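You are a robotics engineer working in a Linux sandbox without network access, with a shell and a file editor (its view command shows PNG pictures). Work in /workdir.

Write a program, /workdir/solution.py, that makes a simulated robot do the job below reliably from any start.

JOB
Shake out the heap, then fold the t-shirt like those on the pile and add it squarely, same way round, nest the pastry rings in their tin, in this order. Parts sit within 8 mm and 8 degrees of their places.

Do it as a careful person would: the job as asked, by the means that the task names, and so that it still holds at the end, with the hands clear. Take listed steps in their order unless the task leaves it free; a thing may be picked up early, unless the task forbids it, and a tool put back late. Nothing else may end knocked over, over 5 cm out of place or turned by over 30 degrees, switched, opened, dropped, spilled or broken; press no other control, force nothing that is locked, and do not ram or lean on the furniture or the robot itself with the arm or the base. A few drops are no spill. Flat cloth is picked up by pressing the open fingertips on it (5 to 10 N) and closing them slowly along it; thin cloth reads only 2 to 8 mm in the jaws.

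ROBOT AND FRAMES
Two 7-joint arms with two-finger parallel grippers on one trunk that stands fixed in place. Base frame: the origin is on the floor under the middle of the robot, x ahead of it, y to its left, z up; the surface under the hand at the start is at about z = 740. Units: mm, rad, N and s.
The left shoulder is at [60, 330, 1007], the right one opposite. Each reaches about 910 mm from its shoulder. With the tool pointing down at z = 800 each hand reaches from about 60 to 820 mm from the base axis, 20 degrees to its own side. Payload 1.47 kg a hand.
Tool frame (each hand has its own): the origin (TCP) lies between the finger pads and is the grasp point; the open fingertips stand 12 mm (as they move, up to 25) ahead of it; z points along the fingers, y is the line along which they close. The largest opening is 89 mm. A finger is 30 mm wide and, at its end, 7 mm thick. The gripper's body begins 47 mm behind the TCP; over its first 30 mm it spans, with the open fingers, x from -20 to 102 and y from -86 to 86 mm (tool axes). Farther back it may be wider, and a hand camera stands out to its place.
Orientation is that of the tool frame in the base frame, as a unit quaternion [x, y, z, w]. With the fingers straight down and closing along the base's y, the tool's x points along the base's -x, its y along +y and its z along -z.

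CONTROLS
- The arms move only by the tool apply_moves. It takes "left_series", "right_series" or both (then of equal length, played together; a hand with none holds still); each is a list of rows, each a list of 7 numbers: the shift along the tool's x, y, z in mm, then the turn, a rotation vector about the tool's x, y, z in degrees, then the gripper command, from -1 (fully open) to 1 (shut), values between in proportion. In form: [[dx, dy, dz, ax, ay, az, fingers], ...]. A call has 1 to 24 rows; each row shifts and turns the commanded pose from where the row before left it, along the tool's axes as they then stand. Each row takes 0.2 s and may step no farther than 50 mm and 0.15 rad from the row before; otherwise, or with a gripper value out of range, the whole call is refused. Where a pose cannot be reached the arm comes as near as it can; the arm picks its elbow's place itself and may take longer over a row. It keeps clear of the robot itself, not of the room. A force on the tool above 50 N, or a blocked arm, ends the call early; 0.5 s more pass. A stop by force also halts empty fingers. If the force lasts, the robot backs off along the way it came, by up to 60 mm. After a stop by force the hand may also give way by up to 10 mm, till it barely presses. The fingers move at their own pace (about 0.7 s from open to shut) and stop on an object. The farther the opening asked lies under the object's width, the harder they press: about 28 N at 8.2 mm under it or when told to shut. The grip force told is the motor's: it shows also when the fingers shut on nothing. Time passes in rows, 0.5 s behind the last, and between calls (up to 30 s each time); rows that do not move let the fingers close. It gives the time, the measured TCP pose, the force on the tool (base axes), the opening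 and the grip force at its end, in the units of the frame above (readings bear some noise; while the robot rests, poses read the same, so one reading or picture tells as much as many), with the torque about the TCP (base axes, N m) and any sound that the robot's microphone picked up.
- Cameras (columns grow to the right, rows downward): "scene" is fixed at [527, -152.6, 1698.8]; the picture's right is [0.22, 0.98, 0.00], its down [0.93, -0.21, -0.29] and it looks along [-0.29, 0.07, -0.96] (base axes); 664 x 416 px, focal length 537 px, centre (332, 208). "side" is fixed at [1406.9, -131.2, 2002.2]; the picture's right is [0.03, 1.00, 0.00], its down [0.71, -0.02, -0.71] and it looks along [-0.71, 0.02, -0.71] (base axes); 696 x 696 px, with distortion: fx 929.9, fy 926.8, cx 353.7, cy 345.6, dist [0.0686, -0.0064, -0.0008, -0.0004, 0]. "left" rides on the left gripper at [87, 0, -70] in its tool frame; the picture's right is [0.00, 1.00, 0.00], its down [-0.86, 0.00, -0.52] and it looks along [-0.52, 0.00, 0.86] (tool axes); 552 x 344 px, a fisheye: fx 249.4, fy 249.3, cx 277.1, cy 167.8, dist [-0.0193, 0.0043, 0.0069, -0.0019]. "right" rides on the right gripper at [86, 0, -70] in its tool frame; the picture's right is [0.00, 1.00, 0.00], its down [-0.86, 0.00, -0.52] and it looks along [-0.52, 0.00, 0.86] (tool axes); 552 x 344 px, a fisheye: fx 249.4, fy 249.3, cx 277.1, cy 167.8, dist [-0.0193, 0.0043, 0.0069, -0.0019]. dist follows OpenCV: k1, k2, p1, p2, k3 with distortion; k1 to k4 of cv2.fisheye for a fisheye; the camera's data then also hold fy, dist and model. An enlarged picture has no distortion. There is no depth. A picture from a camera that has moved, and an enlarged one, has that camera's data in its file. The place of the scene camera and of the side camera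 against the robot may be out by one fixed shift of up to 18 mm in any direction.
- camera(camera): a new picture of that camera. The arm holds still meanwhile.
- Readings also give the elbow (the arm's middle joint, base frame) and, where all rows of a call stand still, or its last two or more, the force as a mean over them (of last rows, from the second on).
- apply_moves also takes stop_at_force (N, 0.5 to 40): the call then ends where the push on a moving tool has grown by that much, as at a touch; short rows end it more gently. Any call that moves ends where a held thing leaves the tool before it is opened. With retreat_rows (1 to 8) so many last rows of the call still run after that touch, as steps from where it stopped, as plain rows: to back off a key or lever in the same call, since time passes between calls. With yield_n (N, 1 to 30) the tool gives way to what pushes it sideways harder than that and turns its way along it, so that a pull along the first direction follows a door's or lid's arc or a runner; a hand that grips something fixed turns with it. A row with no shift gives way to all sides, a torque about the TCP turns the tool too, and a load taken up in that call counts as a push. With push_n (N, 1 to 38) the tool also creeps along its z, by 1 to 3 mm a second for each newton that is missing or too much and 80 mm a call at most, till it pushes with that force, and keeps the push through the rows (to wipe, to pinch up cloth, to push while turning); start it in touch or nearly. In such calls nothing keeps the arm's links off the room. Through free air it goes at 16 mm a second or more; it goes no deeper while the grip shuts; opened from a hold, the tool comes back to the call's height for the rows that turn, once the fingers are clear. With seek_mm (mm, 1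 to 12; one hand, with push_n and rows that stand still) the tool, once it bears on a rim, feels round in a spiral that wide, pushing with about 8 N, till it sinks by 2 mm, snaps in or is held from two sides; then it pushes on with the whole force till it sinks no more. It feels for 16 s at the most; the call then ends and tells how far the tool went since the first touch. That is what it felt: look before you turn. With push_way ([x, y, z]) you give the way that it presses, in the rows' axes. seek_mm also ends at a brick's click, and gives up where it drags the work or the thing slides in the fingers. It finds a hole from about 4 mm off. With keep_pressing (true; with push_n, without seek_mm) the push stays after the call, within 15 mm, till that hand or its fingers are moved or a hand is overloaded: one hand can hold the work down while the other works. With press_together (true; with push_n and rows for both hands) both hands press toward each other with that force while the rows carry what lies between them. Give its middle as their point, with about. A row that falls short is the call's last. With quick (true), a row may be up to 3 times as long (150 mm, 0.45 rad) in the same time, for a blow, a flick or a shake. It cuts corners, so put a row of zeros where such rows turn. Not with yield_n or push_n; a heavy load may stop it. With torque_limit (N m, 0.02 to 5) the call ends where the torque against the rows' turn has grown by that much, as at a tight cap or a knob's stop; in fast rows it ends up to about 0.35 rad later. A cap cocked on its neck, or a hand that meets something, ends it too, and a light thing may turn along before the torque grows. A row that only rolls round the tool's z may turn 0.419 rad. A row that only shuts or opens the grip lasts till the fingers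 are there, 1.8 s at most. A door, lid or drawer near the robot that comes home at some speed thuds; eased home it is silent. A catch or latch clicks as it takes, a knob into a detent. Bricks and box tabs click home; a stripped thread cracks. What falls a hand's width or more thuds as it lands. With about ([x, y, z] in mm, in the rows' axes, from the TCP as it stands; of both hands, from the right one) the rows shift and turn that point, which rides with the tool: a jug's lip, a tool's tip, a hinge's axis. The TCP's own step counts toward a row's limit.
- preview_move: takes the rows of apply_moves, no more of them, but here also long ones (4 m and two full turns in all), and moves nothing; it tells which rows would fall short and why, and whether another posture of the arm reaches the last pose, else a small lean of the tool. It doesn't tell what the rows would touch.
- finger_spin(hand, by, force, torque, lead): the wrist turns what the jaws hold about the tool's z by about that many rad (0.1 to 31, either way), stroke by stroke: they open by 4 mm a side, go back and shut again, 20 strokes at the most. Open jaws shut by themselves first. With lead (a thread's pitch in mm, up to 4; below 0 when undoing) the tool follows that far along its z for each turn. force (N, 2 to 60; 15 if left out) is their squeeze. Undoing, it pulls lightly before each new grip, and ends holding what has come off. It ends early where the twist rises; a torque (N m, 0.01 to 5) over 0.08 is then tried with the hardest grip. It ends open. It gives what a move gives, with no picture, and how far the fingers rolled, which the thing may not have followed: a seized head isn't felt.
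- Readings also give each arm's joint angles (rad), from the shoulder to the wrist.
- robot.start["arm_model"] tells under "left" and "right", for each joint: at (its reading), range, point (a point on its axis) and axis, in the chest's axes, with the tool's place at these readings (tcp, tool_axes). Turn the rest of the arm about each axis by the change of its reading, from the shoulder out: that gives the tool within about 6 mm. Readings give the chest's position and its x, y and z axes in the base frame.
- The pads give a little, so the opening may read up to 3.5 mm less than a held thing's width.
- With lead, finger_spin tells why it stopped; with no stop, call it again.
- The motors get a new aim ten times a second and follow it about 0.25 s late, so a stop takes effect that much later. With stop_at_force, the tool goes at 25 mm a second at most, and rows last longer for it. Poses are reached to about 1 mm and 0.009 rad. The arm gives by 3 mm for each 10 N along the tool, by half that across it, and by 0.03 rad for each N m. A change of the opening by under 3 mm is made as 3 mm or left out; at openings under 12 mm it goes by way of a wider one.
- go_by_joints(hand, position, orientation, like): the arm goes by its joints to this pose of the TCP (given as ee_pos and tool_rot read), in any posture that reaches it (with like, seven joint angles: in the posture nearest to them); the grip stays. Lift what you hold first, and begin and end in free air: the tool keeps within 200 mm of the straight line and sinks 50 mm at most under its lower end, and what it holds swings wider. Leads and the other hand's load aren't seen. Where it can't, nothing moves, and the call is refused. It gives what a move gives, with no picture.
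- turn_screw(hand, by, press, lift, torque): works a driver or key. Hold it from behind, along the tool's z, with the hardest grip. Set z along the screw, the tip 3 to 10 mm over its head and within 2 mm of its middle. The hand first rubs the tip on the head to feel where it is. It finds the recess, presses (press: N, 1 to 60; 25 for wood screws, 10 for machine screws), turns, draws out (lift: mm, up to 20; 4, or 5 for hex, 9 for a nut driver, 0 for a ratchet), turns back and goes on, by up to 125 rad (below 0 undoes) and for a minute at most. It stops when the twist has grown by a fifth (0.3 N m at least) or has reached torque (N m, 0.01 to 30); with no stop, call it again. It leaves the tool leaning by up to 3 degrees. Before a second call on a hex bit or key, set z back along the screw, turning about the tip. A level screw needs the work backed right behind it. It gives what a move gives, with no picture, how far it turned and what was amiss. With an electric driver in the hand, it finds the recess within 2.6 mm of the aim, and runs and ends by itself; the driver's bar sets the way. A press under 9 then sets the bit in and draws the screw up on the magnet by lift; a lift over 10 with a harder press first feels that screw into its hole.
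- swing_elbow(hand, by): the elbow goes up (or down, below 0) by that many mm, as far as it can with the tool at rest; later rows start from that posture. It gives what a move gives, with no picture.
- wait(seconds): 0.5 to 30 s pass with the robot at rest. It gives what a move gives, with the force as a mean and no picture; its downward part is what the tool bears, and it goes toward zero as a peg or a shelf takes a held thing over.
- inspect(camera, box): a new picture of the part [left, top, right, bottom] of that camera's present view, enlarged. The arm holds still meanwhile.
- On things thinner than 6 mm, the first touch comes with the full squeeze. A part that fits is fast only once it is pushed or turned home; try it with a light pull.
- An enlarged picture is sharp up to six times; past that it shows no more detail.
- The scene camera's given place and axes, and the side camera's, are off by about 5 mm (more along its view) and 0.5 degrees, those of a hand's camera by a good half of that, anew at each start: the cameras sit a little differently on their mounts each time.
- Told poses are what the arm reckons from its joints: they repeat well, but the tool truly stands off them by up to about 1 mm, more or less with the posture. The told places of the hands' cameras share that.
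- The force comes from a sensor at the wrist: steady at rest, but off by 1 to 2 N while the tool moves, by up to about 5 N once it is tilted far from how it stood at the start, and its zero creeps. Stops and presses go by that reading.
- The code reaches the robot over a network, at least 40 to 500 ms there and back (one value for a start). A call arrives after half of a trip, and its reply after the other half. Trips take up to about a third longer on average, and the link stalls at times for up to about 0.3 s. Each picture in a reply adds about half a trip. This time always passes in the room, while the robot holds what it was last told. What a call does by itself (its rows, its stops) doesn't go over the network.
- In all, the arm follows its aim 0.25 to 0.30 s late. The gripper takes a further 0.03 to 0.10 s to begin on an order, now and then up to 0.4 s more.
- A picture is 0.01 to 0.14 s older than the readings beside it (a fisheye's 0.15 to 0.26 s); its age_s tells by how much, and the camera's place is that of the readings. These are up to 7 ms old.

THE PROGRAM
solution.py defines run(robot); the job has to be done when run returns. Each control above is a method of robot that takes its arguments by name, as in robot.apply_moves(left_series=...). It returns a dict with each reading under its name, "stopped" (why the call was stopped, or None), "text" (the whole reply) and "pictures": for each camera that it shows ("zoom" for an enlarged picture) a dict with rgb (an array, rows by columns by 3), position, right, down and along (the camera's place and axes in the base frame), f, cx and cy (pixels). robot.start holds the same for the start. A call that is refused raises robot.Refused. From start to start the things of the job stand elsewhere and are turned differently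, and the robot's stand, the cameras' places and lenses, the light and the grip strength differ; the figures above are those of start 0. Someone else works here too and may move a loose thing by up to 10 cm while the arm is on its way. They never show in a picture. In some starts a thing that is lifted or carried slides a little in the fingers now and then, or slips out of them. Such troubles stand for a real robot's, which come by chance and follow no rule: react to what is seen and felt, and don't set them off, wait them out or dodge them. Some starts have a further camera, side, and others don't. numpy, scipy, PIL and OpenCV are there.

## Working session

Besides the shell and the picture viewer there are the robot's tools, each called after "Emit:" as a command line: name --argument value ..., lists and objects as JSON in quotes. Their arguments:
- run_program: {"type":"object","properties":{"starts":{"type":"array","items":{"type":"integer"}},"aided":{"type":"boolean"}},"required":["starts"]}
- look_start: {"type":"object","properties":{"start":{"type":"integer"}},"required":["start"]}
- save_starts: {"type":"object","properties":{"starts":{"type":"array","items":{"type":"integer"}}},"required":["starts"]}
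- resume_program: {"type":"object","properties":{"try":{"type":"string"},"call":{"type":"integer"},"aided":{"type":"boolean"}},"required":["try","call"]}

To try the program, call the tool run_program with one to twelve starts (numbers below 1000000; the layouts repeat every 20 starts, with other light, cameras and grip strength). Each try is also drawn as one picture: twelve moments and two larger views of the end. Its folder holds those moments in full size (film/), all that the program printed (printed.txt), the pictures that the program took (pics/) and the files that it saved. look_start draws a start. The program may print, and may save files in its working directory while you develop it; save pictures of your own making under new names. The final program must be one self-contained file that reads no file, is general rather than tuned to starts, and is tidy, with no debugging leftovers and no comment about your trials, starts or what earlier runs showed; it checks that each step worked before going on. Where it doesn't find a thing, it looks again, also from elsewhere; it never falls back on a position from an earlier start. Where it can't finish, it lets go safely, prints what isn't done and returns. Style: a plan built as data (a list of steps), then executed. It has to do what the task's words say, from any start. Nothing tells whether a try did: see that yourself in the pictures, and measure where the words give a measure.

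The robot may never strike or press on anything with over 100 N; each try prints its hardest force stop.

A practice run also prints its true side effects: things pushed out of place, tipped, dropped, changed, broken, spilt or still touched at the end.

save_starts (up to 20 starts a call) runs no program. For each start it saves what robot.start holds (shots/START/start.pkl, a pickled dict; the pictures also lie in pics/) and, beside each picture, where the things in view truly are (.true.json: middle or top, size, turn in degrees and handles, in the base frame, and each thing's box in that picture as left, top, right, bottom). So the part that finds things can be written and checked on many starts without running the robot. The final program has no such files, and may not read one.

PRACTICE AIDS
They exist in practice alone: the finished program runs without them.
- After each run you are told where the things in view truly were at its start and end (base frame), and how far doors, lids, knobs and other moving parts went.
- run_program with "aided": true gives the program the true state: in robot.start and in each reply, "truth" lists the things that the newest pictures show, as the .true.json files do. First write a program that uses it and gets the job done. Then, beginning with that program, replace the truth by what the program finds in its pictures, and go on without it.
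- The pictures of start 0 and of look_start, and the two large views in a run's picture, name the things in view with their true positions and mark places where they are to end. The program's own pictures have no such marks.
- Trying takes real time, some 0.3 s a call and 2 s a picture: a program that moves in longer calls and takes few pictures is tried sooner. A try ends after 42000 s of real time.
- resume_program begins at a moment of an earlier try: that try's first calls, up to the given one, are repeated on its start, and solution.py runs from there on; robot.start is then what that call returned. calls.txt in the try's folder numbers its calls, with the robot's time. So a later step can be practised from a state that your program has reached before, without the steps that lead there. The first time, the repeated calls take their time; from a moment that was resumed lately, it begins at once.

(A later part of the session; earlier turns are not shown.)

```bash
cd /workdir; cat src/c_shirt.py; cat src/z_plan.py
```

```text
class Redo(Exception):
    """A step did not work; the plan goes on from the step that is named."""

    def __init__(self, step, why):
        super().__init__(why)
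        self.step = step


class Stopped(Exception):
    """A move or a grip did not come off."""


Grip = namedtuple('Grip', 'xy spin inward tip', defaults=[(0., 0.)])


def shaking(places, way):
    return [{**{hand: to(place + k * np.array(way, float)) for hand, place in places.items()}, 'step': 140}
            for k in (1, -1, 1, -1, 0)]


class Job:
    """The robot and what it has seen so far."""

    def __init__(self, robot):
        self.arms = Arms(robot)
        self.pile = self.pile_size = self.cloth = self.shirt = self.folded = self.dropped_at = None
        self.span, self.face_up = 0., False

    def go(self, *legs, **options):
        """Moves, and says so if the hands did not get there."""
        if not self.arms.move(*legs, **options):
            raise Stopped(self.arms.read['stopped'] or 'a pose is out of reach')

    def park(self):
        """Brings the hands up and out of each other's way, one after the other."""
        for hand in HANDS:
            place = self.arms.place(hand)
            if place[2] < 880:
                self.arms.move({hand: to(at(place, 900), lean=(0, 0))}, step=BRISK)
        for hand in HANDS:
            if not self.holds(hand) and (not self.arms.move({hand: PARKED[hand]}, step=FAST) or self.arms.askew(hand)):
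                self.arms.take_posture(hand, PARKED[hand])

    def picture_from(self, hand, goal, first=()):
        if not self.arms.move(*first, {hand: goal}, step=FAST):
            self.park()
            self.arms.move({hand: goal}, step=FAST)
        if self.arms.askew(hand) or length(self.arms.place(hand) - goal[:3]) > 18:
            self.arms.take_posture(hand, goal)
        return self.arms.call('inspect', camera=hand, box=[147, 3, 407, 263])['pictures']['zoom']

    def look_at_cloth(self, hand=RIGHT, first=(), over=(450, -350), height=560, z=TABLE + 4):
        for xy, height in ((over, height), ((380, -280), 600), ((500, -400), 600)):
            view = TopView(self.picture_from(hand, viewpoint(xy, height, 0. if hand == RIGHT else -55.), first), z)
            found = view.patches(view.hidden_by(self.pile.corners(self.pile_size + 22), PILE_TOP))
            if found:
                self.cloth = found[0]
                return self.cloth
            first = ()
        raise Redo(None, 'the t-shirt is not to be seen')

    def let_go_and_look(self, hands, stroke=(0., 0.), **where):
        """Opens the hands, takes them away and looks at the cloth."""
        away = {LEFT: PARKED[LEFT], RIGHT: to([450, -420, 1000])}
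        return self.look_at_cloth(first=self.letting_go(hands, stroke=stroke) + [{hand: away[hand] for hand in hands}], **where)

    def look_at_pile(self, over, height, first=()):
        """Finds the pile: the patch that shows its print and fills its rectangle."""
        for shift in ((0, 0), (60, -60), (-60, 60)):
            xy = np.add(over, shift)
            view = TopView(self.picture_from(LEFT, viewpoint(xy, height, outward(LEFT, xy)), first), PILE_TOP - 10)
            for patch in view.patches():
                frame, size = patch.box()
                if patch.face_up and patch.area > .83 * size.prod() and abs(size - FOLDED).max() < 32:
                    self.pile, self.pile_size = frame, size
                    return
            first = ()
        raise Redo(None, 'the pile is not to be seen')

    def clear_of_pile(self, margin):
        """The y that leaves this margin to the right of the pile."""
        return self.pile.corners(self.pile_size)[:, 1].min() - margin

    def holds(self, *hands):
        return all(.7 < self.arms.opening(hand) < 26 and self.arms.pose[hand][6] < 1 for hand in hands)

    def check_hold(self, *hands):
        if not self.holds(*hands):
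            raise Stopped('the cloth slipped out')

    def tip(self, hand):
        return self.arms.place(hand) + TIP * self.arms.frame(hand).apply(UP)

    def tips_apart(self):
        return length(self.tip(LEFT) - self.tip(RIGHT))

    def pinch(self, grips, gap, hover):
        """Presses the open fingertips on the cloth and closes them along it."""
        arms, over, down = self.arms, {}, {}
        for hand, (xy, spin, _, tip) in grips.items():
            needed = lean_needed(hand, at(xy, TABLE + TIP))
            lean = np.clip(1.1 * needed / (unit(spin) @ unit(outward(hand, xy))), -40, 40) if needed else 0.
            height = max(hover, 22. * (xy[1] < AREA_Y[0] + 25)) + 15 * abs(np.sin(np.radians(lean)))
            over[hand] = fingertips(at(xy, TABLE + height + 45), spin, lean * unit(spin) + tip, gap)
            down[hand] = fingertips(at(xy, TABLE + height), spin, lean * unit(spin) + tip)
        self.go(over, {**down, 'step': 35}, step=FAST)
        start = {hand: arms.pose[hand][:3].copy() for hand in grips}
        wait = 6 + int(max(start[hand][2] - TABLE - TIP - 8 for hand in grips) / 3.2)
        legs = [{**{hand: to() for hand in grips}, 'rows': int(np.clip(wait, 6, 10))}]
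        for n, narrower in enumerate([*np.arange(gap - 5, 11, -5.), 0, 0, 0]):
            legs.append({hand: to(start[hand] + at(unit(grip.spin), 0) * 1.4 * (1 - n % 2), gap=narrower)
                         for hand, grip in grips.items()})
        arms.move(*legs, push_n=8)

    def pick_up(self, grips, gap, hover=8.):
        """Pinches until each hand has cloth; a hand that missed tries again farther in."""
        for attempt in range(3):
            self.pinch(grips, gap + 6 * attempt, hover)
            grips = {hand: grip._replace(xy=grip.xy + 6 * grip.inward) for hand, grip in grips.items() if not self.holds(hand)}
            if not grips:
                return
            self.go({hand: to(self.arms.place(hand) + 30 * UP, gap=gap) for hand in grips})
        raise Stopped('the fingers closed on nothing')

    def free_points(self, hand):
        """The cloth that this hand can pinch without touching anything else."""
        points = self.cloth.points
        free = ((points[:, 0] > AREA_X[0]) & (points[:, 0] < AREA_X[1]) & (points[:, 1] > AREA_Y[0] - 15)
                & (points[:, 1] < AREA_Y[1]) & (np.linalg.norm(points - SHOULDER[hand][:2], axis=1) < 825)
                & (np.linalg.norm(points - SHOULDER[hand][:2], axis=1) > 215))
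        if not free.any():
            raise Stopped('the cloth lies out of reach')
        return points[free]

    def farthest(self, hand, origin):
        points = self.free_points(hand)
        return points[np.argmax(np.linalg.norm(points - origin, axis=1))]

    def pick_corners(self, corners):
        grips = {}
        for hand, corner in corners.items():
            points = self.free_points(hand)
            corner = points[np.argmin(np.linalg.norm(points - corner, axis=1))]
            inward, out = self.cloth.inward(corner), outward(hand, corner)
            spin = out if lean_needed(hand, at(corner, TABLE + TIP)) else wrap(bearing(inward), out, 180)
            grips[hand] = Grip(corner + 22 * inward, spin, inward)
        self.pick_up(grips, 38, 12)

    def pick_up_end(self, frame, grip):
        """Takes the folded shirt by the two corners at the end away from its collar. Returns their middle and span."""
        end = self.cloth.ends(frame, 0, 40)[0]
        left, right = (self.cloth.flank(frame, side, end + np.arange(20, 51, 10)).mean() for side in (1, -1))
        span, grips = max(left + right - 38, CLOSEST_SPAN), {}
        for hand in HANDS:
            out = (left - right - SIDE[hand] * span) / 2
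            edge = self.cloth.ends(frame, out + 8 * SIDE[hand], 12)[0]
            grips[hand] = Grip(frame.world(edge + grip.inset, out), frame.heading + 90, frame.ahead,
                               grip.lean * frame.ahead - (hand == RIGHT) * SPLAY * frame.left)
        self.go({hand: fingertips(at(g.xy + SIDE[hand] * np.array([0., 90.]), 900), g.spin, g.tip, grip.gap)
                 for hand, g in grips.items()}, step=FAST)
        self.pick_up(grips, grip.gap, 14 + grip.lean / 2)
        return (self.tip(LEFT) + self.tip(RIGHT))[:2] / 2, self.tips_apart() + 3

    def letting_go(self, hands, gap=32, stroke=(0., 0.)):
        """The legs that open these hands, stroke flat what they held, and lift them."""
        pose, stroke = self.arms.pose, at(stroke, 1.5)
        return [{**{hand: to(pose[hand][:3] + UP * 1.5, gap=gap) for hand in hands}, 'rows': 3},
                {**{hand: to(pose[hand][:3] + stroke, lean=pose[hand][4:6] + stroke[:2] / 4.7) for hand in hands}, 'step': 20},
                {**{hand: to(pose[hand][:3] + stroke + 70 * UP) for hand in hands}, 'step': 35}]

    def hang_and_lay(self, span, spins, hang, ends, start_y, widen=0.):
        """Lifts the shirt in both hands, shakes it, and lays it toward the robot till the hands are at `ends`.

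        `hang` is how far it hangs under them; `widen` is added to their span if the cloth is still slack."""
        def row(x, z):
            return {hand: np.array([x, start_y + SIDE[hand] * span / 2, z]) for hand in HANDS}
        start_x, start_z = ends[LEFT][0] + hang + 32, TABLE + TIP + hang - 4
        top = row(520, max(start_z + 50, 1220))
        now = {hand: self.arms.place(hand) for hand in HANDS}
        lifted = max(900., *(p[2] for p in now.values()))
        middle, was = at(sum(now.values()) / 2, 0), now[LEFT] - now[RIGHT]
        half_turned = at(unit((90 + wrap(bearing(was), 90)) / 2), 0) * min(span, length(was)) / 2
        self.go({hand: to(at(now[hand], lifted)) for hand in HANDS},
                {hand: to((middle + at(sum(top.values()) / 2, 0)) / 2 + SIDE[hand] * half_turned + 1060 * UP) for hand in HANDS},
                {hand: to(top[hand], spin, (0, 0)) for hand, spin in zip(HANDS, spins)}, *shaking(top, (45, 0, 0)),
                {**{hand: to(p) for hand, p in row(start_x, start_z).items()}, 'step': 60}, step=BRISK)
        self.check_hold(*HANDS)
        if self.arms.read['right_wrist_force'][1] - self.arms.read['left_wrist_force'][1] < 1.6:
            span = min(WIDEST_SPAN, span + widen)
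        self.go({LEFT: to(ends[LEFT]), RIGHT: to([ends[RIGHT][0], ends[LEFT][1] - span + 3, ends[RIGHT][1]])})
        self.check_hold(*HANDS)


def survey(job):
    job.arms.take_posture(RIGHT, viewpoint((450, -350), 560, 0.))
    job.arms.take_posture(LEFT, viewpoint((560, 0), 520, outward(LEFT, (560, 0))))
    job.look_at_pile((560, 0), 520)


def shake_heap(job):
    middle = job.look_at_cloth(first=[{LEFT: PARKED[LEFT]}], z=TABLE + 50).points.mean(0)
    for height in (93, 60, 35):
        job.go({RIGHT: to(at(middle, TABLE + 160), 0, (0, 0), FULL_GAP)}, {RIGHT: to(at(middle, TABLE + height)), 'step': 35},
               {RIGHT: to(gap=0)}, {RIGHT: to(), 'rows': 3}, step=FAST)
        if job.holds(RIGHT):
            break
    top, job.dropped_at = np.array([400, -250, 1150.]), np.array([440., -470.])
    job.go({RIGHT: to(at(middle, 980))}, {RIGHT: to(top)}, *shaking({RIGHT: top}, (0, 0, 50)),
           {RIGHT: to([340, -200, 1080]), 'step': 45}, {RIGHT: to(at(job.dropped_at, 775)), 'step': 48}, step=BRISK)


def take_a_corner(job):
    """The part that trails farthest behind a dragged shirt is one of its corners."""
    if any(job.holds(hand) for hand in HANDS) and job.dropped_at is None:
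        return
    cloth = job.look_at_cloth(first=job.letting_go(HANDS, 50) + [{LEFT: PARKED[LEFT]}])
    corner = job.farthest(RIGHT, cloth.points.mean(0) if job.dropped_at is None else job.dropped_at)
    job.dropped_at = None
    hand = LEFT if length(corner - SHOULDER[LEFT][:2]) < 825 else RIGHT
    job.go({OTHER[hand]: PARKED[OTHER[hand]]}, step=FAST)
    job.pick_corners({hand: corner})


def take_the_far_corner(job):
    holder = LEFT if job.holds(LEFT) else RIGHT
    free = OTHER[holder]
    top, start, end = {LEFT: ([480, -290, 1320.], [545, -355, 1265], [250, -150, 930]),
                       RIGHT: ([480, -330, 1320.], [560, -215, 1265], [260, -500, 900])}[holder]
    if length(job.arms.place(free) - PARKED[free][:3]) > 30:
        job.go(*job.letting_go([free]), {free: PARKED[free]}, step=FAST)
    place = job.arms.place(holder)
    job.go({holder: to(at(place, max(place[2], 900)))}, {holder: to(top, PARKED[holder][3], (0, 0))},
           *shaking({holder: np.array(top)}, (0, 0, 45)), {holder: to(start), 'step': 40}, {holder: to(end), 'step': 48}, step=BRISK)
    job.look_at_cloth(free, over=(490, -390) if free == RIGHT else (440, -240))
    job.pick_corners({free: job.farthest(free, end[:2])})
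    job.span = min(WIDEST_SPAN, job.tips_apart() + 35)


def spread_till_the_hem_shows(job):
    """Lays the shirt out from both hands, one of them taking the corner that hung lowest, till its hem lies open."""
    kept = 0
    for _ in range(6):
        job.hang_and_lay(job.span, (-55, 0), 355, {LEFT: (252, -150, 778), RIGHT: (262, 778)}, min(-330, -165 - job.span / 2), 22)
        left, right = (job.tip(hand)[:2] for hand in HANDS)
        cloth = job.let_go_and_look([RIGHT])
        job.shirt = shirt = Outline(cloth)
        if shirt.shows('hem', 1, -1) and (shirt.shows('side', 1) or shirt.shows('side', -1)):
            if shirt.heads(-90) and cloth.area > 95e3 and length(shirt.place(HEM_CORNER, -1) - left) < 60:
                return
            if shirt.heads(180) and cloth.area > 70e3 or shirt.heads(0) and cloth.area > 100e3:
                job.go(*job.letting_go([LEFT]), {LEFT: to([330, -90, 900])}, step=FAST)
                return
        points = job.free_points(RIGHT)
        lowest, kept = points[np.argmax(points @ unit(bearing(left - right) - 90))], kept + 1
        nearer_left = length(lowest - left) < length(lowest - right) - 30
        if (nearer_left or cloth.area < 55e3 or kept > 1) and length(lowest - SHOULDER[LEFT][:2]) < 830:
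            job.go(*job.letting_go([LEFT]), {LEFT: to([330, -90, 900])}, step=FAST)
            job.pick_corners({LEFT: lowest, RIGHT: cloth.corner(right, -90)})
            kept = 0
        else:
            job.pick_corners({RIGHT: lowest})
            if kept > 2:
                break
        job.span = min(WIDEST_SPAN, job.tips_apart() + 28)
    job.go(*job.letting_go([LEFT]), {LEFT: PARKED[LEFT]}, step=FAST)
    raise Stopped('the hem does not show')


def lay_flat(job):
    """Takes the hem by its corners and lays the shirt out, collar ahead."""
    frame = job.shirt.frame
    corners = [job.cloth.corner(job.shirt.place(HEM_CORNER, side), frame.heading + 135 * side) for side in (1, -1)]
    left, right = sorted(corners, key=lambda xy: xy @ unit(-45))
    across, grips = (left - right) / length(left - right), {}
    turn = wrap(90 - bearing(across))
    for hand, corner in zip(HANDS, (left, right)):
        if not job.holds(hand):
            spin = wrap(frame.heading + 90, outward(hand, corner) - 45 - turn / 2, 180)
            grips[hand] = Grip(corner + 11 * frame.ahead - 19 * SIDE[hand] * across, spin, frame.ahead)
    job.pick_up(grips, 32)
    span = job.tips_apart() + 16
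    job.hang_and_lay(span, [wrap(90, job.arms.pose[hand][3] + turn, 180) for hand in HANDS], 425,
                     {LEFT: (262, span / 2 - 328, 770), RIGHT: (262, 770)}, min(-335, job.clear_of_pile(170)), 10)
    cloth = job.let_go_and_look(HANDS, stroke=(-28., 0.))
    job.shirt, job.face_up = Outline(cloth), cloth.face_up
    if not (job.shirt.heads(0) and cloth.area > 105e3):
        raise Stopped('the t-shirt does not lie flat')


def flip_by_fold_line(job):
    """Lifts the shirt along the line of its left fold and lays it over, across the table, that side folded on top."""
    cloth, frame = job.cloth, job.shirt.frame
    local = frame.local(cloth.points)
    local = local[(local[:, 1] > -10) & (local[:, 1] < 110)]
    at_hem = np.median(cloth.flank(frame, 1, np.arange(50, 130, 10))) - HEM_FLAP
    at_neck = np.clip(local[np.argmax(local @ [1, .25]), 1], 25, 70) + PAST_NECK
    ends = {LEFT: frame.world(cloth.ends(frame, at_hem)[0] + 21, at_hem),
            RIGHT: frame.world(cloth.ends(frame, at_neck, 3)[1] - 26, at_neck)}
    heading = bearing(ends[RIGHT] - ends[LEFT])
    job.go({LEFT: to(at(ends[LEFT] + [0, 110], 850), heading, (0, 0)), RIGHT: to(at(ends[RIGHT], 900), heading, (0, 0))}, step=FAST)
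    job.pick_up({hand: Grip(xy, heading, SIDE[hand] * frame.ahead) for hand, xy in ends.items()}, FOLD_GAP)
    span = job.tips_apart() + 8
    job.hang_and_lay(span, (-90, -90), 335, {LEFT: (252, -176, 772), RIGHT: (266, 772)}, min(-178, job.clear_of_pile(8)) - span / 2)
    cloth = job.let_go_and_look(HANDS, over=(420, -360), height=520)
    job.shirt, job.face_up = Outline(cloth), cloth.face_up or not job.face_up


def near_fold(job):
    """How far the folded edge lies from the shirt's middle, at the hem and at the shoulder."""
    stations = np.arange(40., 371., 10.)
    slope, offset = straight_line(stations, job.cloth.flank(job.shirt.frame, -1, stations))
    return offset + slope * np.array([20., 380.])


def fold_first_side(job):
    """Each flip turns the shirt over and smooths its free side; the one that leaves it face down is the fold."""
    for _ in range(5):
        flip_by_fold_line(job)
        shirt = job.shirt
        if not (shirt.heads(-88) and job.cloth.area > 70e3):
            break
        at_hem, at_shoulder = near_fold(job)
        at_hem += np.median(job.cloth.flank(shirt.frame, 1, np.arange(20, 91, 10)))
        smooth = all(shirt.shows(part, 1) for part in ('hem', 'side', 'shoulder'))
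        if smooth and not job.face_up and 212 < at_hem < 268 and abs(at_shoulder - STRIP_WIDTH / 2) < 17:
            return
    raise Stopped('the first fold does not lie right')


def fold_second_side(job):
    """Turns the far side over, by its hem corner and its sleeve."""
    cloth, frame = job.cloth, job.shirt.frame
    near = near_fold(job)
    hem = frame.local(cloth.corner(job.shirt.place(HEM_CORNER, 1), frame.heading + 135))
    sleeve = frame.local(cloth.corner(job.shirt.place(SLEEVE_TIP, 1), frame.heading + 75))
    lines = min(HEM_WIDTH - near[0], hem[1] - 64), np.clip(STRIP_WIDTH - near[1], 86, 106)
    starts = {LEFT: hem + [20, -11], RIGHT: sleeve + [-6, -21]}
    job.go({LEFT: to(at(frame.world(*starts[LEFT]) + [-40, 60], 900), frame.heading, (0, 0))}, step=FAST)
    job.pick_up({hand: Grip(frame.world(*p), frame.heading, -frame.left) for hand, p in starts.items()}, 32)
    legs = [{} for _ in range(9)]
    for hand, (along, out) in starts.items():
        flap = out - np.interp(along, (20, 380), lines)
        for n, leg in enumerate(legs, 1):
            share = n / len(legs)
            xy = frame.world(along, out - (flap - FOLD_SLACK[hand] / 2) * (1 - np.cos(np.pi * share)))
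            height = TABLE + 4 + 14 * share + FOLD_RISE * (flap - FOLD_SLACK[hand] / 2) * np.sin(np.pi * share)
            leg[hand] = fingertips(at(xy, height), frame.heading, share * (30 if hand == LEFT else 8) * frame.left)
    job.go(*legs)
    job.check_hold(*HANDS)
    cloth = job.let_go_and_look(HANDS, -24 * frame.left, over=frame.world(215, 0) + [40, 0], height=470, z=TABLE + 9)
    stations = cloth.ends(frame, 0, 40)[0] + np.arange(20., 371., 10.)
    left, right = (cloth.flank(frame, side, stations) for side in (1, -1))
    slope, offset = straight_line(stations, (left - right) / 2)
    job.folded = Frame(frame.world(0, offset), frame.heading + np.degrees(np.arctan(slope)))
    if not (135 < np.median(left + right) < 210 and np.sort(left + right)[-3] < 222):
        raise Stopped('the second fold does not lie right')


def fold_in_half(job):
    """Draws the shirt to the left by its hem, within reach of both hands, and turns the hem over onto the chest."""
    cloth, frame = job.cloth, job.folded
    fold, collar = cloth.ends(frame, 0, 40)[0] + 8, cloth.ends(frame, 0, 75)[1]
    middle, span = job.pick_up_end(frame, HEM_GRIP)
    free = collar - frame.local(middle)[0] - HEM_GRIP.gap / 2
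    flap = free - FOLDED[0] - FOLD_LOSS

    def hands(ahead, height, leans):
        return abreast(frame.world(fold + ahead, 0), TABLE + height, frame.heading, span, leans)
    arc = [hands(flap * np.sin(angle), 22 + (flap - 28) * np.cos(angle), (30, -16 * angle)) for angle in np.radians(np.arange(0, 91, 15))]
    job.go(hands(-5, 60, (15, 6)), hands(FOLDED[0] - free + DRAG_SAG, DRAG_HEIGHT, (30, 6)), *arc, step=36)
    job.check_hold(*HANDS)
    cloth = job.let_go_and_look(HANDS, 24 * frame.ahead, over=frame.world(fold + 115, 0) + [30, 0], height=430, z=TABLE + 12)
    if abs(cloth.box()[1] - FOLDED).max() > 45:
        raise Stopped('the hem does not lie on the chest')


def add_to_pile(job):
    """Lifts the folded shirt by the corners of its fold, turns it, and lays it on the pile from the collar on."""
    cloth, frame = job.cloth, job.folded
    job.look_at_pile(job.pile.origin, 420)
    pile, size = job.pile, cloth.ends(frame, 0, 75)[1] - cloth.ends(frame, 0, 40)[0]
    job.go({LEFT: PARKED[LEFT]}, step=FAST)
    middle, span = job.pick_up_end(frame, FOLD_GRIP)
    hang, end = size - BITE, BITE - size / 2
    far, high, back = pile.world(end + hang + OVERSHOOT, 0), PILE_TOP + hang + 30, wrap(pile.heading + 180, frame.heading - 90)
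    lifted = middle + 30 * frame.ahead
    carry = [abreast(lifted + share ** 1.3 * (far - lifted), high, np.interp(share, (0, .75), (frame.heading, back)), span,
                     (np.interp(share, (0, .6, 1), (30, 0, -22)), np.interp(share, (0, 1), (0, -22)))) for share in np.linspace(0, 1, 9)]
    job.go(abreast(lifted, TABLE + 90, frame.heading, span, (25, 10)), *carry, step=40)
    job.check_hold(*HANDS)
    job.go(abreast(far, PILE_TOP + hang - 8, back, span, (-22, -22)),
           abreast(pile.world(end, 0), PILE_TOP + 9, back, span, (-END_LEAN, -END_LEAN)), step=28)
    job.check_hold(*HANDS)
    job.picture_from(LEFT, viewpoint(pile.origin, 420, outward(LEFT, pile.origin)),
                     job.letting_go(HANDS, 36, -36 * pile.ahead) + [{RIGHT: PARKED[RIGHT]}])
def execute(job, plan):
    """Runs the steps in turn, going back where one of them did not work. Returns what is left undone."""
    actions, index, setbacks = [step.action for step in plan], 0, 0
    while index < len(plan):
        step = plan[index]
        try:
            step.action(job)
            index += 1
        except (Redo, Stopped) as trouble:
            print(f'{step.name}: {trouble}')
            setbacks += 1
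            back = trouble.step if isinstance(trouble, Redo) else step.fallback
            if back is None or setbacks > MOST_SETBACKS:
                break
            index = actions.index(back)
    return [step.name for step in plan[index:]]


Step = namedtuple('Step', 'name action fallback')


def build_plan():
    return [Step('find the pile', survey, None),
            Step('shake the heap', shake_heap, take_a_corner),
            Step('take a corner', take_a_corner, take_a_corner),
            Step('take the far corner', take_the_far_corner, take_a_corner),
            Step('spread the t-shirt', spread_till_the_hem_shows, take_a_corner),
            Step('lay it flat', lay_flat, take_a_corner),
            Step('fold its first side', fold_first_side, take_a_corner),
            Step('fold its second side', fold_second_side, take_a_corner),
            Step('fold it in half', fold_in_half, take_a_corner),
            Step('add it to the pile', add_to_pile, take_a_corner)]


def run(robot):
    undone = execute(Job(robot), build_plan())
    print('Not done: ' + ', '.join(undone) if undone else 'Done.')
```

```bash
cd /workdir; cat devwrap.py; echo ------; cat wrap012.py; echo -----; cat dry.py; echo -----; cat /tmp/ringv.py; echo ----; cat exp009.py
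```

```text
"""development only: runs sol.py with logging, kept pictures and snapshots"""
import sys, pickle, copy, numpy as np, cv2
import sol, devlog
from devlog import log
from sol import *
class Enough(Exception): pass
class Keeper(devlog.Spy):
    def __init__(s,robot,cap):
        super().__init__(robot); s.kept=[]; s.tag=''; s.cap=cap; s.watch=()
    def store(s,tag,pic,r):
        p={k:v for k,v in pic.items() if k!='rgb'}; p['jpg']=cv2.imencode('.jpg',pic['rgb'][...,::-1],[1,93])[1].tobytes()
        s.kept.append((tag,p,copy.deepcopy(s.truth),s.n,s.t)); log('   KEEP',len(s.kept)-1,tag)
        pickle.dump(s.kept,open('keep.pkl','wb'))
    def __getattr__(s,name):
        g=super().__getattr__(name)
        def f(**k):
            if s.t>s.cap: raise Enough()
            r=g(**k)
            if name=='inspect': s.store(s.tag,r['pictures']['zoom'],r)
            if name=='camera': s.store(s.tag,r['pictures'][k['camera']],r)
            if name=='apply_moves' and 'push_n' not in k and any(.7<r[h+'_opening']<20 and r[h+'_grasp_force']>5 for h in HANDS):
                for c in s.watch:
                    if c=='side' and c not in s.start['pictures']: c='scene'
                    if c in HANDS: s.camera(camera=c)
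                    elif c in s.start['pictures']:
                        p={a:np.array(b) for a,b in s.start['pictures'][c].items() if a in('position','right','down','along','f','cx','cy')}
                        mid=(np.array(r['left_ee_pos'])+r['right_ee_pos'])/2; mid[2]=(mid[2]+760)/2
                        u=project(p,mid); w=p['f']*260/length(mid-p['position']); h_,w_=s.start['pictures'][c]['rgb'].shape[:2]
                        u=np.clip(u,w+1,[w_-w-1,h_-w-1])
                        s.inspect(camera=c,box=[int(u[0]-w),int(u[1]-w),int(u[0]+w),int(u[1]+w)])
            return r
        return f
def drive(robot,settings={},cap=270,watch={},plan=None,before=None):
    for k,v in settings.items(): setattr(sol,k,v)
    log('settings',settings)
    spy=Keeper(robot,cap)
    init=Outline.__init__
    def logged(self,patch):
        init(self,patch); log('   FIT',self.frame.origin,self.frame.heading,'area',patch.area,'print',patch.face_up,{p:[int(self.shows(p,k)) for k in (1,-1)] for p in SHIRT_PARTS})
    Outline.__init__=logged
    job=Job(spy); plan=plan or build_plan()
    if before: before(job)
    def wrapped(step):
        def act(job):
            spy.tag=step.action.__name__; spy.watch=watch.get(spy.tag,()); log('STEP',spy.tag,'call',spy.n,'t',spy.t)
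            try: step.action(job)
            except Redo as e:
                e.step=table.get(e.step); raise
            finally: log('  folded',job.folded,'pile',job.pile,'span',job.span)
        return act
    table={s.action:wrapped(s) for s in plan}
    try: print('undone',len(execute(job,[Step(s.name,table[s.action],table.get(s.fallback)) for s in plan])))
    except Enough: print('cap in',spy.tag)
    return job
------
import sys; sys.path.insert(0,'/workdir')
import devwrap, devlog
V={21:dict(),22:dict(SCOOP=(35.,38.,28.),HALF_GRIP=(20.,50.,0.)),23:dict(SCOOP=(55.,52.,35.),HALF_GRIP=(8.,44.,10.)),24:dict(SCOOP=(35.,60.,20.),OVERSHOOT=30.),
   25:dict(SCOOP=(55.,52.,35.),HALF_GRIP=(20.,50.,0.),FOLD_RISE=.7),26:dict(SCOOP=(35.,38.,28.),HALF_GRIP=(8.,44.,10.),END_LEAN=35.),27:dict(SCOOP=(25.,64.,8.),FOLD_RISE=.7)}
def run(robot):
    devwrap.drive(robot,dict(MOST_SETBACKS=2,**V[devlog.start_number()]),cap=270,
                  watch=dict(fold_first_side=('side',),fold_second_side=('side',),fold_in_half=('right','side'),add_to_pile=('left','side')))
-----
"""offline dry run of sol.py with made-up pictures"""
import sys, numpy as np, cv2, sol
from fake import Fake
from dev import truth
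H=np.array([(0,159),(0,-159),(252,-159),(247,-202),(323,-240),(390,-122),(430,-50),(430,50),(390,122),(323,240),(247,202),(252,159)],float)
PR=np.array([(235,-40),(235,40),(320,25),(320,-25)],float)
def put(o,ang,H=H):
    u=sol.unit(ang); v=np.array([-u[1],u[0]]); return np.array(o)+H@np.array([u,v])
def rect(x0,x1,y0,y1): return np.array([[x0,y0],[x0,y1],[x1,y1],[x1,y0]],float)
def dry(S,classA,verbose=True):
    f=Fake(S,None)
    t=[x for x in truth(S) if x['name'].startswith('folded') and x['centre'][2]>760]
    pc,ph=(np.array(t[0]['centre'][:2]),t[0].get('yaw',t[0].get('turn'))+90) if t else (np.array([620,0.]),0)
    flat=[put((248,-328),2)]+([] if classA else [put((248,-328),2,PR)])
    def cut(lo,hi,top=0):
        P=np.array([(0,0),(0,159),(252,159),(247,202),(323,240),(390,122),(404,97),(430,50),(419,0)],float)
        near=np.array([(0,0),(0,83),(404,97),(430,50),(419,0)],float)
        Q=np.vstack([P if hi>200 else near,near[::-1]*[1,-1]]); Q[:,0]=np.maximum(Q[:,0],top); return Q
    tl=np.array([(240,-150),(240,-585),(330,-600),(340,-527),(575,-527),(575,-209),(340,-209),(330,-140.)])
    seq=[[],[rect(440,540,-380,-280)],[np.array([[460,-490],[310,-260],[377,-230],[480,-350.]])],[np.array([[260,-150],[420,-380],[560,-380],[500,-250.]])],
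         [np.array([(240,-150),(240,-585),(540,-440),(480,-300.)])],[tl],flat]
    o=(322,-148)
    if classA: seq+=[[put(o,-84,cut(0,300)),put(o,-84,PR)]]
    seq+=[[put(o,-84,cut(0,300))],[put(o,-84,cut(0,0))],[put(np.array(o)-195*sol.unit(-84),-84,cut(0,0,203))],[],[]]
    it=iter(seq)
    def pic(s,r):
        e=next(it); p=dict(position=np.array([470,-250,1500.]),right=np.array([0,-1.,0]),down=np.array([-1.,0,0]),along=np.array([0,0,-1.]),f=480,cx=276,cy=276)
        im=np.full((552,552,3),180,np.uint8)
        for q,c,z in [(put(pc,ph,rect(-114,114,-94,94)),(160,85,110),782),(put(pc,ph,rect(-100,0,-35,35)),(220,220,220),782)]+[(q,c,744) for q,c in zip(e,[(160,85,110),(220,220,220)])]:
            cv2.fillPoly(im,[sol.project(p,np.c_[q,np.full(len(q),z)]).astype(np.int32)],c)
        p['rgb']=im; return p
    f.pic=pic; f.verbose=verbose
    plan=sol.build_plan(); job=sol.Job(f)
    call=job.arms.call
    def c(name,**k):
        r=call(name,**k)
        if verbose: print('  ',f.n,name,len(k.get('left_series',k.get('right_series',[]))),*[np.round(job.arms.place(h)).astype(int).tolist() for h in sol.HANDS],[round(job.arms.opening(h)) for h in sol.HANDS],'push' if 'push_n' in k else '',round(f.t))
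        return r
    job.arms.call=c
    print(S,sol.execute(job,plan),f.t,f.n,job.folded)
if __name__=='__main__':
    dry(int(sys.argv[1]),int(sys.argv[2]),len(sys.argv)>3)
-----
import sys; sys.path.insert(0,'/workdir')
from sol import *
import pickle
RING_HEIGHT,TIN_RADIUS,TIN_HEIGHT,WALL=32.,35.,22.,1.3
def level_view(picture, xy, z, reach, cell):
    n=int(reach/cell); grid = np.asarray(xy) + cell * np.stack(np.meshgrid(*[np.arange(-n,n+1.)] * 2, indexing='ij'), -1)
    pixels = project(picture, np.dstack([grid, np.full(grid.shape[:2], z)])).astype(np.float32)
    return grid, cv2.remap(picture['rgb'].astype(np.float32), pixels[..., 0], pixels[..., 1], cv2.INTER_CUBIC, borderMode=cv2.BORDER_REPLICATE)
def find_rim(picture, xy, z, diameter, reach=12., cell=.25, wall=WALL):
    radius=diameter/2
    grid,rgb=level_view(picture,xy,z,radius+reach+1,cell)
    shade=cv2.GaussianBlur(np.log(rgb[...,:2].mean(2).clip(0)+12),(0,0),.35/cell)
    gx,gy=np.gradient(shade,cell)
    n=int(reach/cell); m=grid.shape[0]//2; score=0
    angles=np.arange(0,360,4.)
    for angle in angles:
        way=unit(angle); s=0
        for r in (radius,radius-wall):
            i,j=np.round(m+way*r/cell).astype(int); win=np.s_[i-n:i+n+1,j-n:j+n+1]
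            across,along=abs(gx[win]*way[0]+gy[win]*way[1]),abs(gx[win]*way[1]-gy[win]*way[0])
            s=s+np.tanh(np.maximum(across-1.5*along,0)/.25)
        score=score+s/2/len(angles)
    best=np.unravel_index(np.argmax(score),score.shape)
    return grid[m-n+best[0],m-n+best[1]],score.max()
def blueness(picture):
    rgb=cv2.GaussianBlur(picture['rgb'].astype(np.float32),(0,0),1.)+6
    return (rgb[...,2]-rgb[...,0])/(rgb[...,2]+rgb[...,0])
def find_tin(picture,xy=None):
    blue=ndimage.binary_opening(blueness(picture)>.27,iterations=1)
    outline=max(cv2.findContours(np.uint8(blue),cv2.RETR_EXTERNAL,cv2.CHAIN_APPROX_NONE)[0],key=len)[:,0]
    foot,top=(unproject(picture,outline,z) for z in (TABLE,TABLE+TIN_HEIGHT))
    def misses(c):
        share=np.clip(((c-foot)*(top-foot)).sum(1)/((top-foot)**2).sum(1),0,1)
        return np.linalg.norm(foot+share[:,None]*(top-foot)-c,axis=1)-TIN_RADIUS
    c0=(foot.mean(0)+top.mean(0))/2
    cands=[c0+np.array([a,b]) for a in np.arange(-30,31,2.) for b in np.arange(-30,31,2.)]
    c=max(cands,key=lambda c:np.exp(-(misses(c)/1.5)**2).sum())
    c=least_squares(misses,c,loss='arctan',f_scale=.7).x
    ok=abs(misses(c))<1
    return c,len(np.unique(np.floor(np.arctan2(*(foot[ok]-c).T)*36/2/np.pi)))/36,np.median(misses(c)[ok])
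D={'largest':58,'large':48.5,'medium':39,'small':29.5,'smallest':20}
if __name__=='__main__':
  for s in range(7):
    K=pickle.load(open(f'/workdir/runs/009_start{s}/keep.pkl','rb')); A=[];B=[];C=[];E=[]
    for n,(tag,p,tr,tcp,q) in enumerate(K):
        p={a:np.array(b) for a,b in p.items()}; R=Rotation.from_quat(q); x=R.apply([1,0,0])[:2]; x/=length(x); T=np.array([x,[x[1],-x[0]]])
        w=tag.split()
        if w[0]=='near':
            t=np.array(tr[w[1]+' pastry ring']['centre']); c,sc=find_rim(p,tcp[:2],772,D[w[1]]); e=T@(c-t[:2]); A.append('%5.1f,%5.1f(%.2f)'%(*e,sc))
        if w[0]=='hold':
            t=np.array(tr['ring tin']['centre']); c,sc,md=find_tin(p); e=T@(c-t[:2]); B.append('%5.1f,%5.1f(%.2f)'%(*e,sc))
        if w[0]=='after':
            t=np.array(tr[w[1]+' pastry ring']['centre']); c,sc=find_rim(p,tr['ring tin']['centre'][:2],776,D[w[1]]); e=T@(c-t[:2]); C.append('%5.1f,%5.1f(%.2f)'%(*e,sc))
            t=np.array(tr['ring tin']['centre']); c,sc,md=find_tin(p); e=T@(c-t[:2]); E.append('%5.1f,%5.1f(%.2f)'%(*e,md))
    print(s,'near ',*A); print('  hold ',*B); print('  after',*C); print('  tin  ',*E)
----
import sys, traceback, pickle; sys.path.insert(0, '/workdir')
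from core import *
from devlog import *
L, R = 'left', 'right'
def run(robot):
    S = start_number(); spy = Spy(robot); a = Arms(spy); V = S % 7; keep = []
    def shot(hand, tag, box=(147, 3, 407, 263)):
        p = a.call('inspect', camera=hand, box=list(box))['pictures']['zoom']
        keep.append((tag, p, dict(spy.truth), a.place(hand), a.frame(hand).as_quat())); pickle.dump(keep, open('keep.pkl', 'wb'))
    def tip(xy, z, spin, lean): return to(at(xy, z) - TIP * tool_frame(spin, lean).apply(UP), spin, lean, 10)
    try:
        a.take_posture(R, viewpoint((470, -370), 560, 0.)); a.take_posture(L, viewpoint((370, 60), 460, -45.))
        shot(L, 'survey')
        sp, ln = [(-80, 45), (-80, 35), (-80, 22), (0, 0), (0, 0), (-60, 35), (-80, 55)][V]
        lean = ln * unit(sp)
        a.move({R: tip((655, -215), 950, 0, (0, 0))}, step=100)
        if V == 4: a.call('swing_elbow', hand=R, by=-90); log('elbow', a.read['right_elbow'])
        seq = [('UL0', (262, -215), 830, (655, -215), 830), ('UL1', (262, -215), 765, (655, -215), 765), ('UL2', (262, -350), 900, (655, -350), 900),
               ('UL3', (262, -175), 765, (655, -215), 765), ('UR0', (262, -365), 830, (655, -400), 830), ('UR1', (262, -365), 765, (655, -400), 765),
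               ('UR2', (262, -230), 900, (655, -265), 900), ('OR1', (250, -445), 765, (655, -520), 765), ('OR2', (250, -390), 810, (655, -400), 900),
               ('OL1', (250, -185), 765, (655, -130), 830)]
        for name, pl, zl, pr, zr in seq:
            ok = a.move({L: tip(pl, zl, sp, lean), R: tip(pr, zr, 0, (0, 0))})
            log(name, ok, 'missL', length(a.place(L) - tip(pl, zl, sp, lean)[:3]), 'missR', length(a.place(R) - tip(pr, zr, 0, (0, 0))[:3]), a.read['right_elbow'])
        a.move({L: to([330, 20, 950], -45, (0, 0)), R: to([655, -450, 950])}, step=100)
        a.move({R: to([690, -430, 775], 0, (0, 0), 36)}, step=60)
        p = a.pose[R][:3].copy(); t0 = spy.t
        gaps, jig, wait = [([0], 0, 2), ([24, 12, 0], 0, 2), ([24, 12, 0], 1.2, 2), ([28, 20, 12, 0, 0], 2., 3), ([0, 0, 0, 0], 1.2, 3), ([22, 0], .3, 1), ([30, 24, 18, 12, 0, 0], .6, 2)][V]
        a.move({R: to(), 'rows': wait}, *[{R: to(p + np.array([jig * (1 - i % 2), 0, 0]), gap=g)} for i, g in enumerate(gaps)], push_n=8)
        log('PINCH', gaps, jig, wait, 'took', spy.t - t0, a.place(R), a.opening(R), a.read['right_wrist_force'])
        for g in (20, 36, 55, 75):
            a.move({R: to([690, -430, 772], gap=g), 'rows': 3}); a.move({R: to(), 'rows': 6}, push_n=8); log('TOUCH', g, a.place(R), a.read['right_wrist_force'])
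        a.move({R: to([600, -430, 1000])}, step=100)
        T = {k: v for k, v in spy.truth.items() if 'ring' in k}; log(T)
        tin = np.array(T['ring tin']['centre'][:2])
        for spin in (-135, 45):
            a.move({L: viewpoint(tin, 230, spin)}, step=100); shot(L, 'tin')
        order = ['largest', 'large', 'medium', 'small', 'smallest'][::1 if V % 2 else -1]
        for n in order:
            t = spy.truth[n + ' pastry ring']; c = np.array(t['centre'][:2]); d = {'largest': 58, 'large': 48, 'medium': 39, 'small': 29, 'smallest': 20}[n]
            others = [np.array(v['centre'][:2]) for k, v in spy.truth.items() if 'ring' in k and k != n + ' pastry ring']
            spin = max(range(-110, 21, 10), key=lambda s: min(length(c + sg * (d / 2 + 10) * unit(s + 90) - o) for o in others for sg in (1, -1)))
            a.move({L: viewpoint(c, 200, spin)}, step=100); shot(L, 'over ' + n)
            ext = 24 - 12 * (d / 89) ** 2.5; z = 772 - (9 if V < 4 else 12) + ext
            a.move({L: to(at(c, z + 45), spin, (0, 0), d + 16)}, step=100); shot(L, 'near ' + n, (127, 20, 427, 320))
            a.move({L: to(at(c, z))}, {L: to(gap=d - 4), 'rows': 3}, step=30); log('GRIP', n, a.opening(L), a.read['left_grasp_force'])
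            tin = np.array(spy.truth['ring tin']['centre'][:2])
            a.move({L: to(at(c, z + 55))}, {L: to(at(tin, z + 55))}, {L: to(at(tin, z + 40))}, step=60); shot(L, 'hold ' + n, (127, 20, 427, 320))
            low = z + (2 if V % 2 == 0 or n == 'largest' else 11 if V < 4 else 14) + (2 if V >= 4 and d > 45 else 0)
            ok = a.move({L: to(at(tin, low))}, step=12, stop_at_force=3); log('SET', n, ok, a.place(L) - at(tin, low), a.read['left_wrist_force'])
            a.move({L: to(gap=d + 6), 'rows': 3}, {L: to(at(tin, z + 50))}, step=40)
            a.move({L: viewpoint(tin, 200, spin)}, step=100); shot(L, 'after ' + n)
            log('NOW', {k: v['centre'] for k, v in spy.truth.items() if 'ring' in k})
        print('done')
    except Exception as e: log(traceback.format_exc()); print('error', repr(e)[:60])
```

View /workdir/start0/pics/000_scene.png

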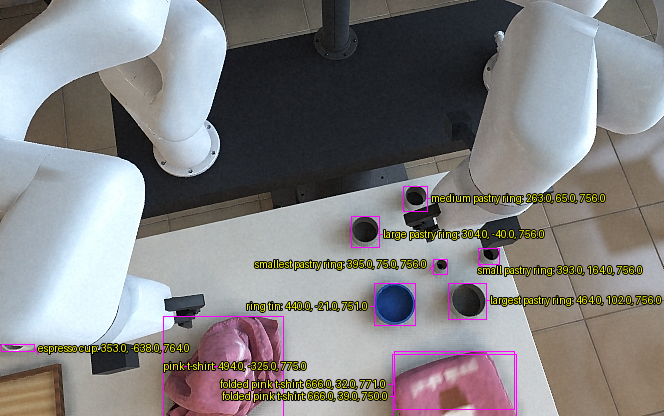

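```bash
cd /workdir; cat devlog.py; for s in 0 4 6 2; do echo == $s; grep -E "^(GRIP|SET|NOW)" runs/009_start$s/log.txt | cut -c1-330 | sed -e 's/ pastry ring//g' -e "s/'//g"; done
```

```text
"""development only: a robot wrapper that logs calls and keeps the truth"""
import time, os, json, pickle, numpy as np
_L = None
def log(*a):
    global _L
    if _L is None: _L = open('log.txt', 'w')
    print(*[np.round(x, 1).tolist() if isinstance(x, (np.ndarray, np.floating, float)) else x for x in a], file=_L, flush=True)
class Spy:
    def __init__(s, robot):
        s.r = robot; s.start = robot.start; s.Refused = robot.Refused; s.n = 0; s.truth = {}; s.t = 0; s.keep(robot.start)
    def keep(s, r):
        for t in r.get('truth') or []:
            k = t['name']
            if k.startswith('folded'): k += ' top' if t['centre'][2] > 760 else ' low'
            s.truth[k] = t
    def __getattr__(s, name):
        f = getattr(s.r, name)
        def g(**k):
            if name == "preview_move": return f(**k)
            t0 = time.time(); s.n += 1
            r = f(**k); s.keep(r); s.t = r.get('time', s.t)
            opts = {a: b for a, b in k.items() if not a.endswith('series') and a not in ('orientation', 'like', 'position')}
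            log('#%d %s %.0fs t=%s' % (s.n, name, time.time() - t0, s.t), opts, 'STOP ' + str(r['stopped']) if r['stopped'] else '')
            for h in ('left', 'right'):
                if h + '_series' in k or k.get('hand') == h:
                    log('    ', h, len(k.get(h + '_series', [])), r[h + '_ee_pos'], 'F', r[h + '_wrist_force'], 'open', r[h + '_opening'], 'q', np.array(r[h + '_joint angles']))
            if 'short' in r.get('text', '') or r['stopped']: log('     text:', ' | '.join(l for l in r['text'].split('\n') if not l.startswith(('left_','right_','chest','time')))[:500])
            if name in ('camera', 'inspect'):
                t = s.truth.get('pink t-shirt')
                if t and r.get('truth'): log('     truth', json.dumps({a: b for a, b in t.items() if a not in ('name', 'box')}).replace('.0,', ',').replace('.0]', ']'))
            return r
        return g
def start_number(): return int(os.getcwd().split('start')[-1])
== 0
GRIP smallest 15.9 0.1
SET smallest True [0.8, -0.4, 0.3] [0.2, 0.0, 0.5]
NOW {ring tin: [440.0, -21.0, 751.0], largest: [464.0, 102.0, 756.0], large: [304.0, -40.0, 756.0], medium: [263.0, 65.0, 756.0], small: [393.0, 164.0, 756.0], smallest: [347.0, 133.0, 756.0]}
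GRIP small 28.1 17.6
SET small False [0.4, 0.4, 1.6] [-0.1, -0.1, 0.7]
NOW {ring tin: [440.0, -21.0, 751.0], largest: [464.0, 102.0, 756.0], large: [304.0, -40.0, 756.0], medium: [263.0, 65.0, 756.0], small: [440.0, -21.0, 760.0], smallest: [347.0, 133.0, 756.0]}
GRIP medium 37.1 17.0
SET medium False [0.3, 0.1, 2.4] [-0.1, -0.2, 0.7]
NOW {ring tin: [440.0, -21.0, 751.0], largest: [464.0, 102.0, 756.0], large: [304.0, -40.0, 756.0], medium: [440.0, -20.0, 760.0], small: [440.0, -21.0, 760.0], smallest: [347.0, 133.0, 756.0]}
GRIP large 47.3 18.2
SET large False [-0.2, 0.1, 0.9] [0.5, 0.1, 0.6]
NOW {ring tin: [440.0, -21.0, 751.0], largest: [464.0, 102.0, 756.0], large: [438.0, -21.0, 760.0], medium: [440.0, -20.0, 760.0], small: [440.0, -21.0, 760.0], smallest: [347.0, 133.0, 756.0]}
GRIP largest 57.7 18.0
SET largest False [0.7, 0.3, 32.8] [-0.1, -0.1, 0.3]
NOW {ring tin: [440.0, -21.0, 751.0], largest: [438.0, -20.0, 760.0], large: [439.0, -21.0, 760.0], medium: [440.0, -20.0, 760.0], small: [440.0, -21.0, 760.0], smallest: [347.0, 133.0, 756.0]}
== 4
GRIP smallest 18.8 16.0
SET smallest True [0.8, 0.5, -0.3] [-0.1, 0.1, -0.1]
NOW {ring tin: [395.0, -61.0, 751.0], largest: [502.0, 72.0, 756.0], large: [403.0, 36.0, 756.0], medium: [330.0, 40.0, 756.0], small: [370.0, 110.0, 756.0], smallest: [397.0, -61.0, 760.0]}
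GRIP small 28.3 18.1
SET small False [-0.4, 0.1, 35.0] [0.0, -0.1, 1.1]
NOW {ring tin: [395.0, -61.0, 751.0], largest: [502.0, 72.0, 756.0], large: [403.0, 36.0, 756.0], medium: [330.0, 40.0, 756.0], small: [398.0, -61.0, 760.0], smallest: [396.0, -62.0, 760.0]}
GRIP medium 37.5 17.3
SET medium False [-0.1, -0.5, 34.0] [0.0, 0.1, 0.5]
NOW {ring tin: [395.0, -61.0, 751.0], largest: [502.0, 72.0, 756.0], large: [403.0, 36.0, 756.0], medium: [401.0, -61.0, 760.0], small: [398.0, -61.0, 760.0], smallest: [396.0, -62.0, 760.0]}
GRIP large 47.9 17.7
SET large False [0.7, 1.1, 32.3] [-0.3, 0.2, 0.4]
NOW {ring tin: [395.0, -61.0, 751.0], largest: [502.0, 72.0, 756.0], large: [402.0, -61.0, 760.0], medium: [401.0, -60.0, 760.0], small: [398.0, -61.0, 760.0], smallest: [396.0, -62.0, 760.0]}
GRIP largest 58.0 17.8
SET largest False [0.5, -0.5, 31.4] [-0.2, 0.2, 0.4]
NOW {ring tin: [395.0, -61.0, 751.0], largest: [395.0, -59.0, 780.0], large: [402.0, -61.0, 760.0], medium: [401.0, -60.0, 760.0], small: [398.0, -61.0, 760.0], smallest: [396.0, -62.0, 760.0]}
== 6
GRIP smallest 19.5 18.7
SET smallest False [-0.1, -0.1, 1.9] [0.2, 0.2, 0.2]
NOW {ring tin: [467.0, -33.0, 751.0], largest: [388.0, 84.0, 756.0], large: [323.0, -40.0, 756.0], medium: [298.0, 51.0, 756.0], small: [457.0, 87.0, 756.0], smallest: [466.0, -31.0, 760.0]}
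GRIP small 29.2 18.0
SET small False [0.5, 0.3, 2.7] [0.1, 0.1, 0.1]
NOW {ring tin: [467.0, -33.0, 751.0], largest: [388.0, 84.0, 756.0], large: [323.0, -40.0, 756.0], medium: [298.0, 51.0, 756.0], small: [467.0, -33.0, 760.0], smallest: [466.0, -31.0, 760.0]}
GRIP medium 38.4 17.5
SET medium False [-0.6, 0.2, 1.3] [0.3, 0.1, 0.2]
NOW {ring tin: [467.0, -33.0, 751.0], largest: [388.0, 84.0, 756.0], large: [323.0, -40.0, 756.0], medium: [466.0, -33.0, 760.0], small: [467.0, -33.0, 760.0], smallest: [466.0, -31.0, 760.0]}
GRIP large 47.2 18.1
SET large True [-1.1, -0.4, 0.4] [-0.2, 0.2, 0.0]
NOW {ring tin: [467.0, -33.0, 751.0], largest: [388.0, 84.0, 756.0], large: [465.0, -34.0, 760.0], medium: [466.0, -33.0, 760.0], small: [467.0, -33.0, 760.0], smallest: [466.0, -31.0, 760.0]}
GRIP largest 57.5 18.0
SET largest False [-0.3, -0.5, 31.3] [0.2, 0.2, -0.5]
NOW {ring tin: [467.0, -33.0, 751.0], largest: [464.0, -34.0, 760.0], large: [466.0, -34.0, 760.0], medium: [466.0, -33.0, 760.0], small: [467.0, -33.0, 760.0], smallest: [466.0, -31.0, 760.0]}
== 2
GRIP smallest 19.2 18.3
SET smallest False [-0.4, -0.2, 3.0] [0.0, 0.2, 0.3]
NOW {ring tin: [403.0, -33.0, 751.0], largest: [412.0, 79.0, 756.0], large: [302.0, -19.0, 756.0], medium: [333.0, 60.0, 756.0], small: [428.0, 148.0, 756.0], smallest: [402.0, -33.0, 760.0]}
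GRIP small 28.9 18.0
SET small False [0.1, 0.1, 1.2] [0.3, 0.0, 0.3]
NOW {ring tin: [403.0, -33.0, 751.0], largest: [412.0, 79.0, 756.0], large: [302.0, -19.0, 756.0], medium: [333.0, 60.0, 756.0], small: [403.0, -34.0, 760.0], smallest: [402.0, -33.0, 760.0]}
GRIP medium 37.5 18.8
SET medium False [0.2, 0.6, 1.0] [0.5, -0.7, 1.6]
NOW {ring tin: [403.0, -33.0, 751.0], largest: [412.0, 79.0, 756.0], large: [302.0, -19.0, 756.0], medium: [403.0, -33.0, 760.0], small: [403.0, -34.0, 760.0], smallest: [402.0, -33.0, 760.0]}
GRIP large 48.1 18.3
SET large False [-0.2, -0.1, 2.5] [-0.1, -0.3, 0.3]
NOW {ring tin: [403.0, -33.0, 751.0], largest: [412.0, 79.0, 756.0], large: [402.0, -33.0, 760.0], medium: [403.0, -33.0, 760.0], small: [403.0, -34.0, 760.0], smallest: [402.0, -33.0, 760.0]}
GRIP largest 57.5 18.5
SET largest False [0.2, 1.1, 2.3] [0.2, 0.2, 0.6]
NOW {ring tin: [403.0, -33.0, 751.0], largest: [403.0, -33.0, 760.0], large: [402.0, -33.0, 760.0], medium: [403.0, -33.0, 760.0], small: [403.0, -34.0, 760.0], smallest: [402.0, -33.0, 760.0]}
```

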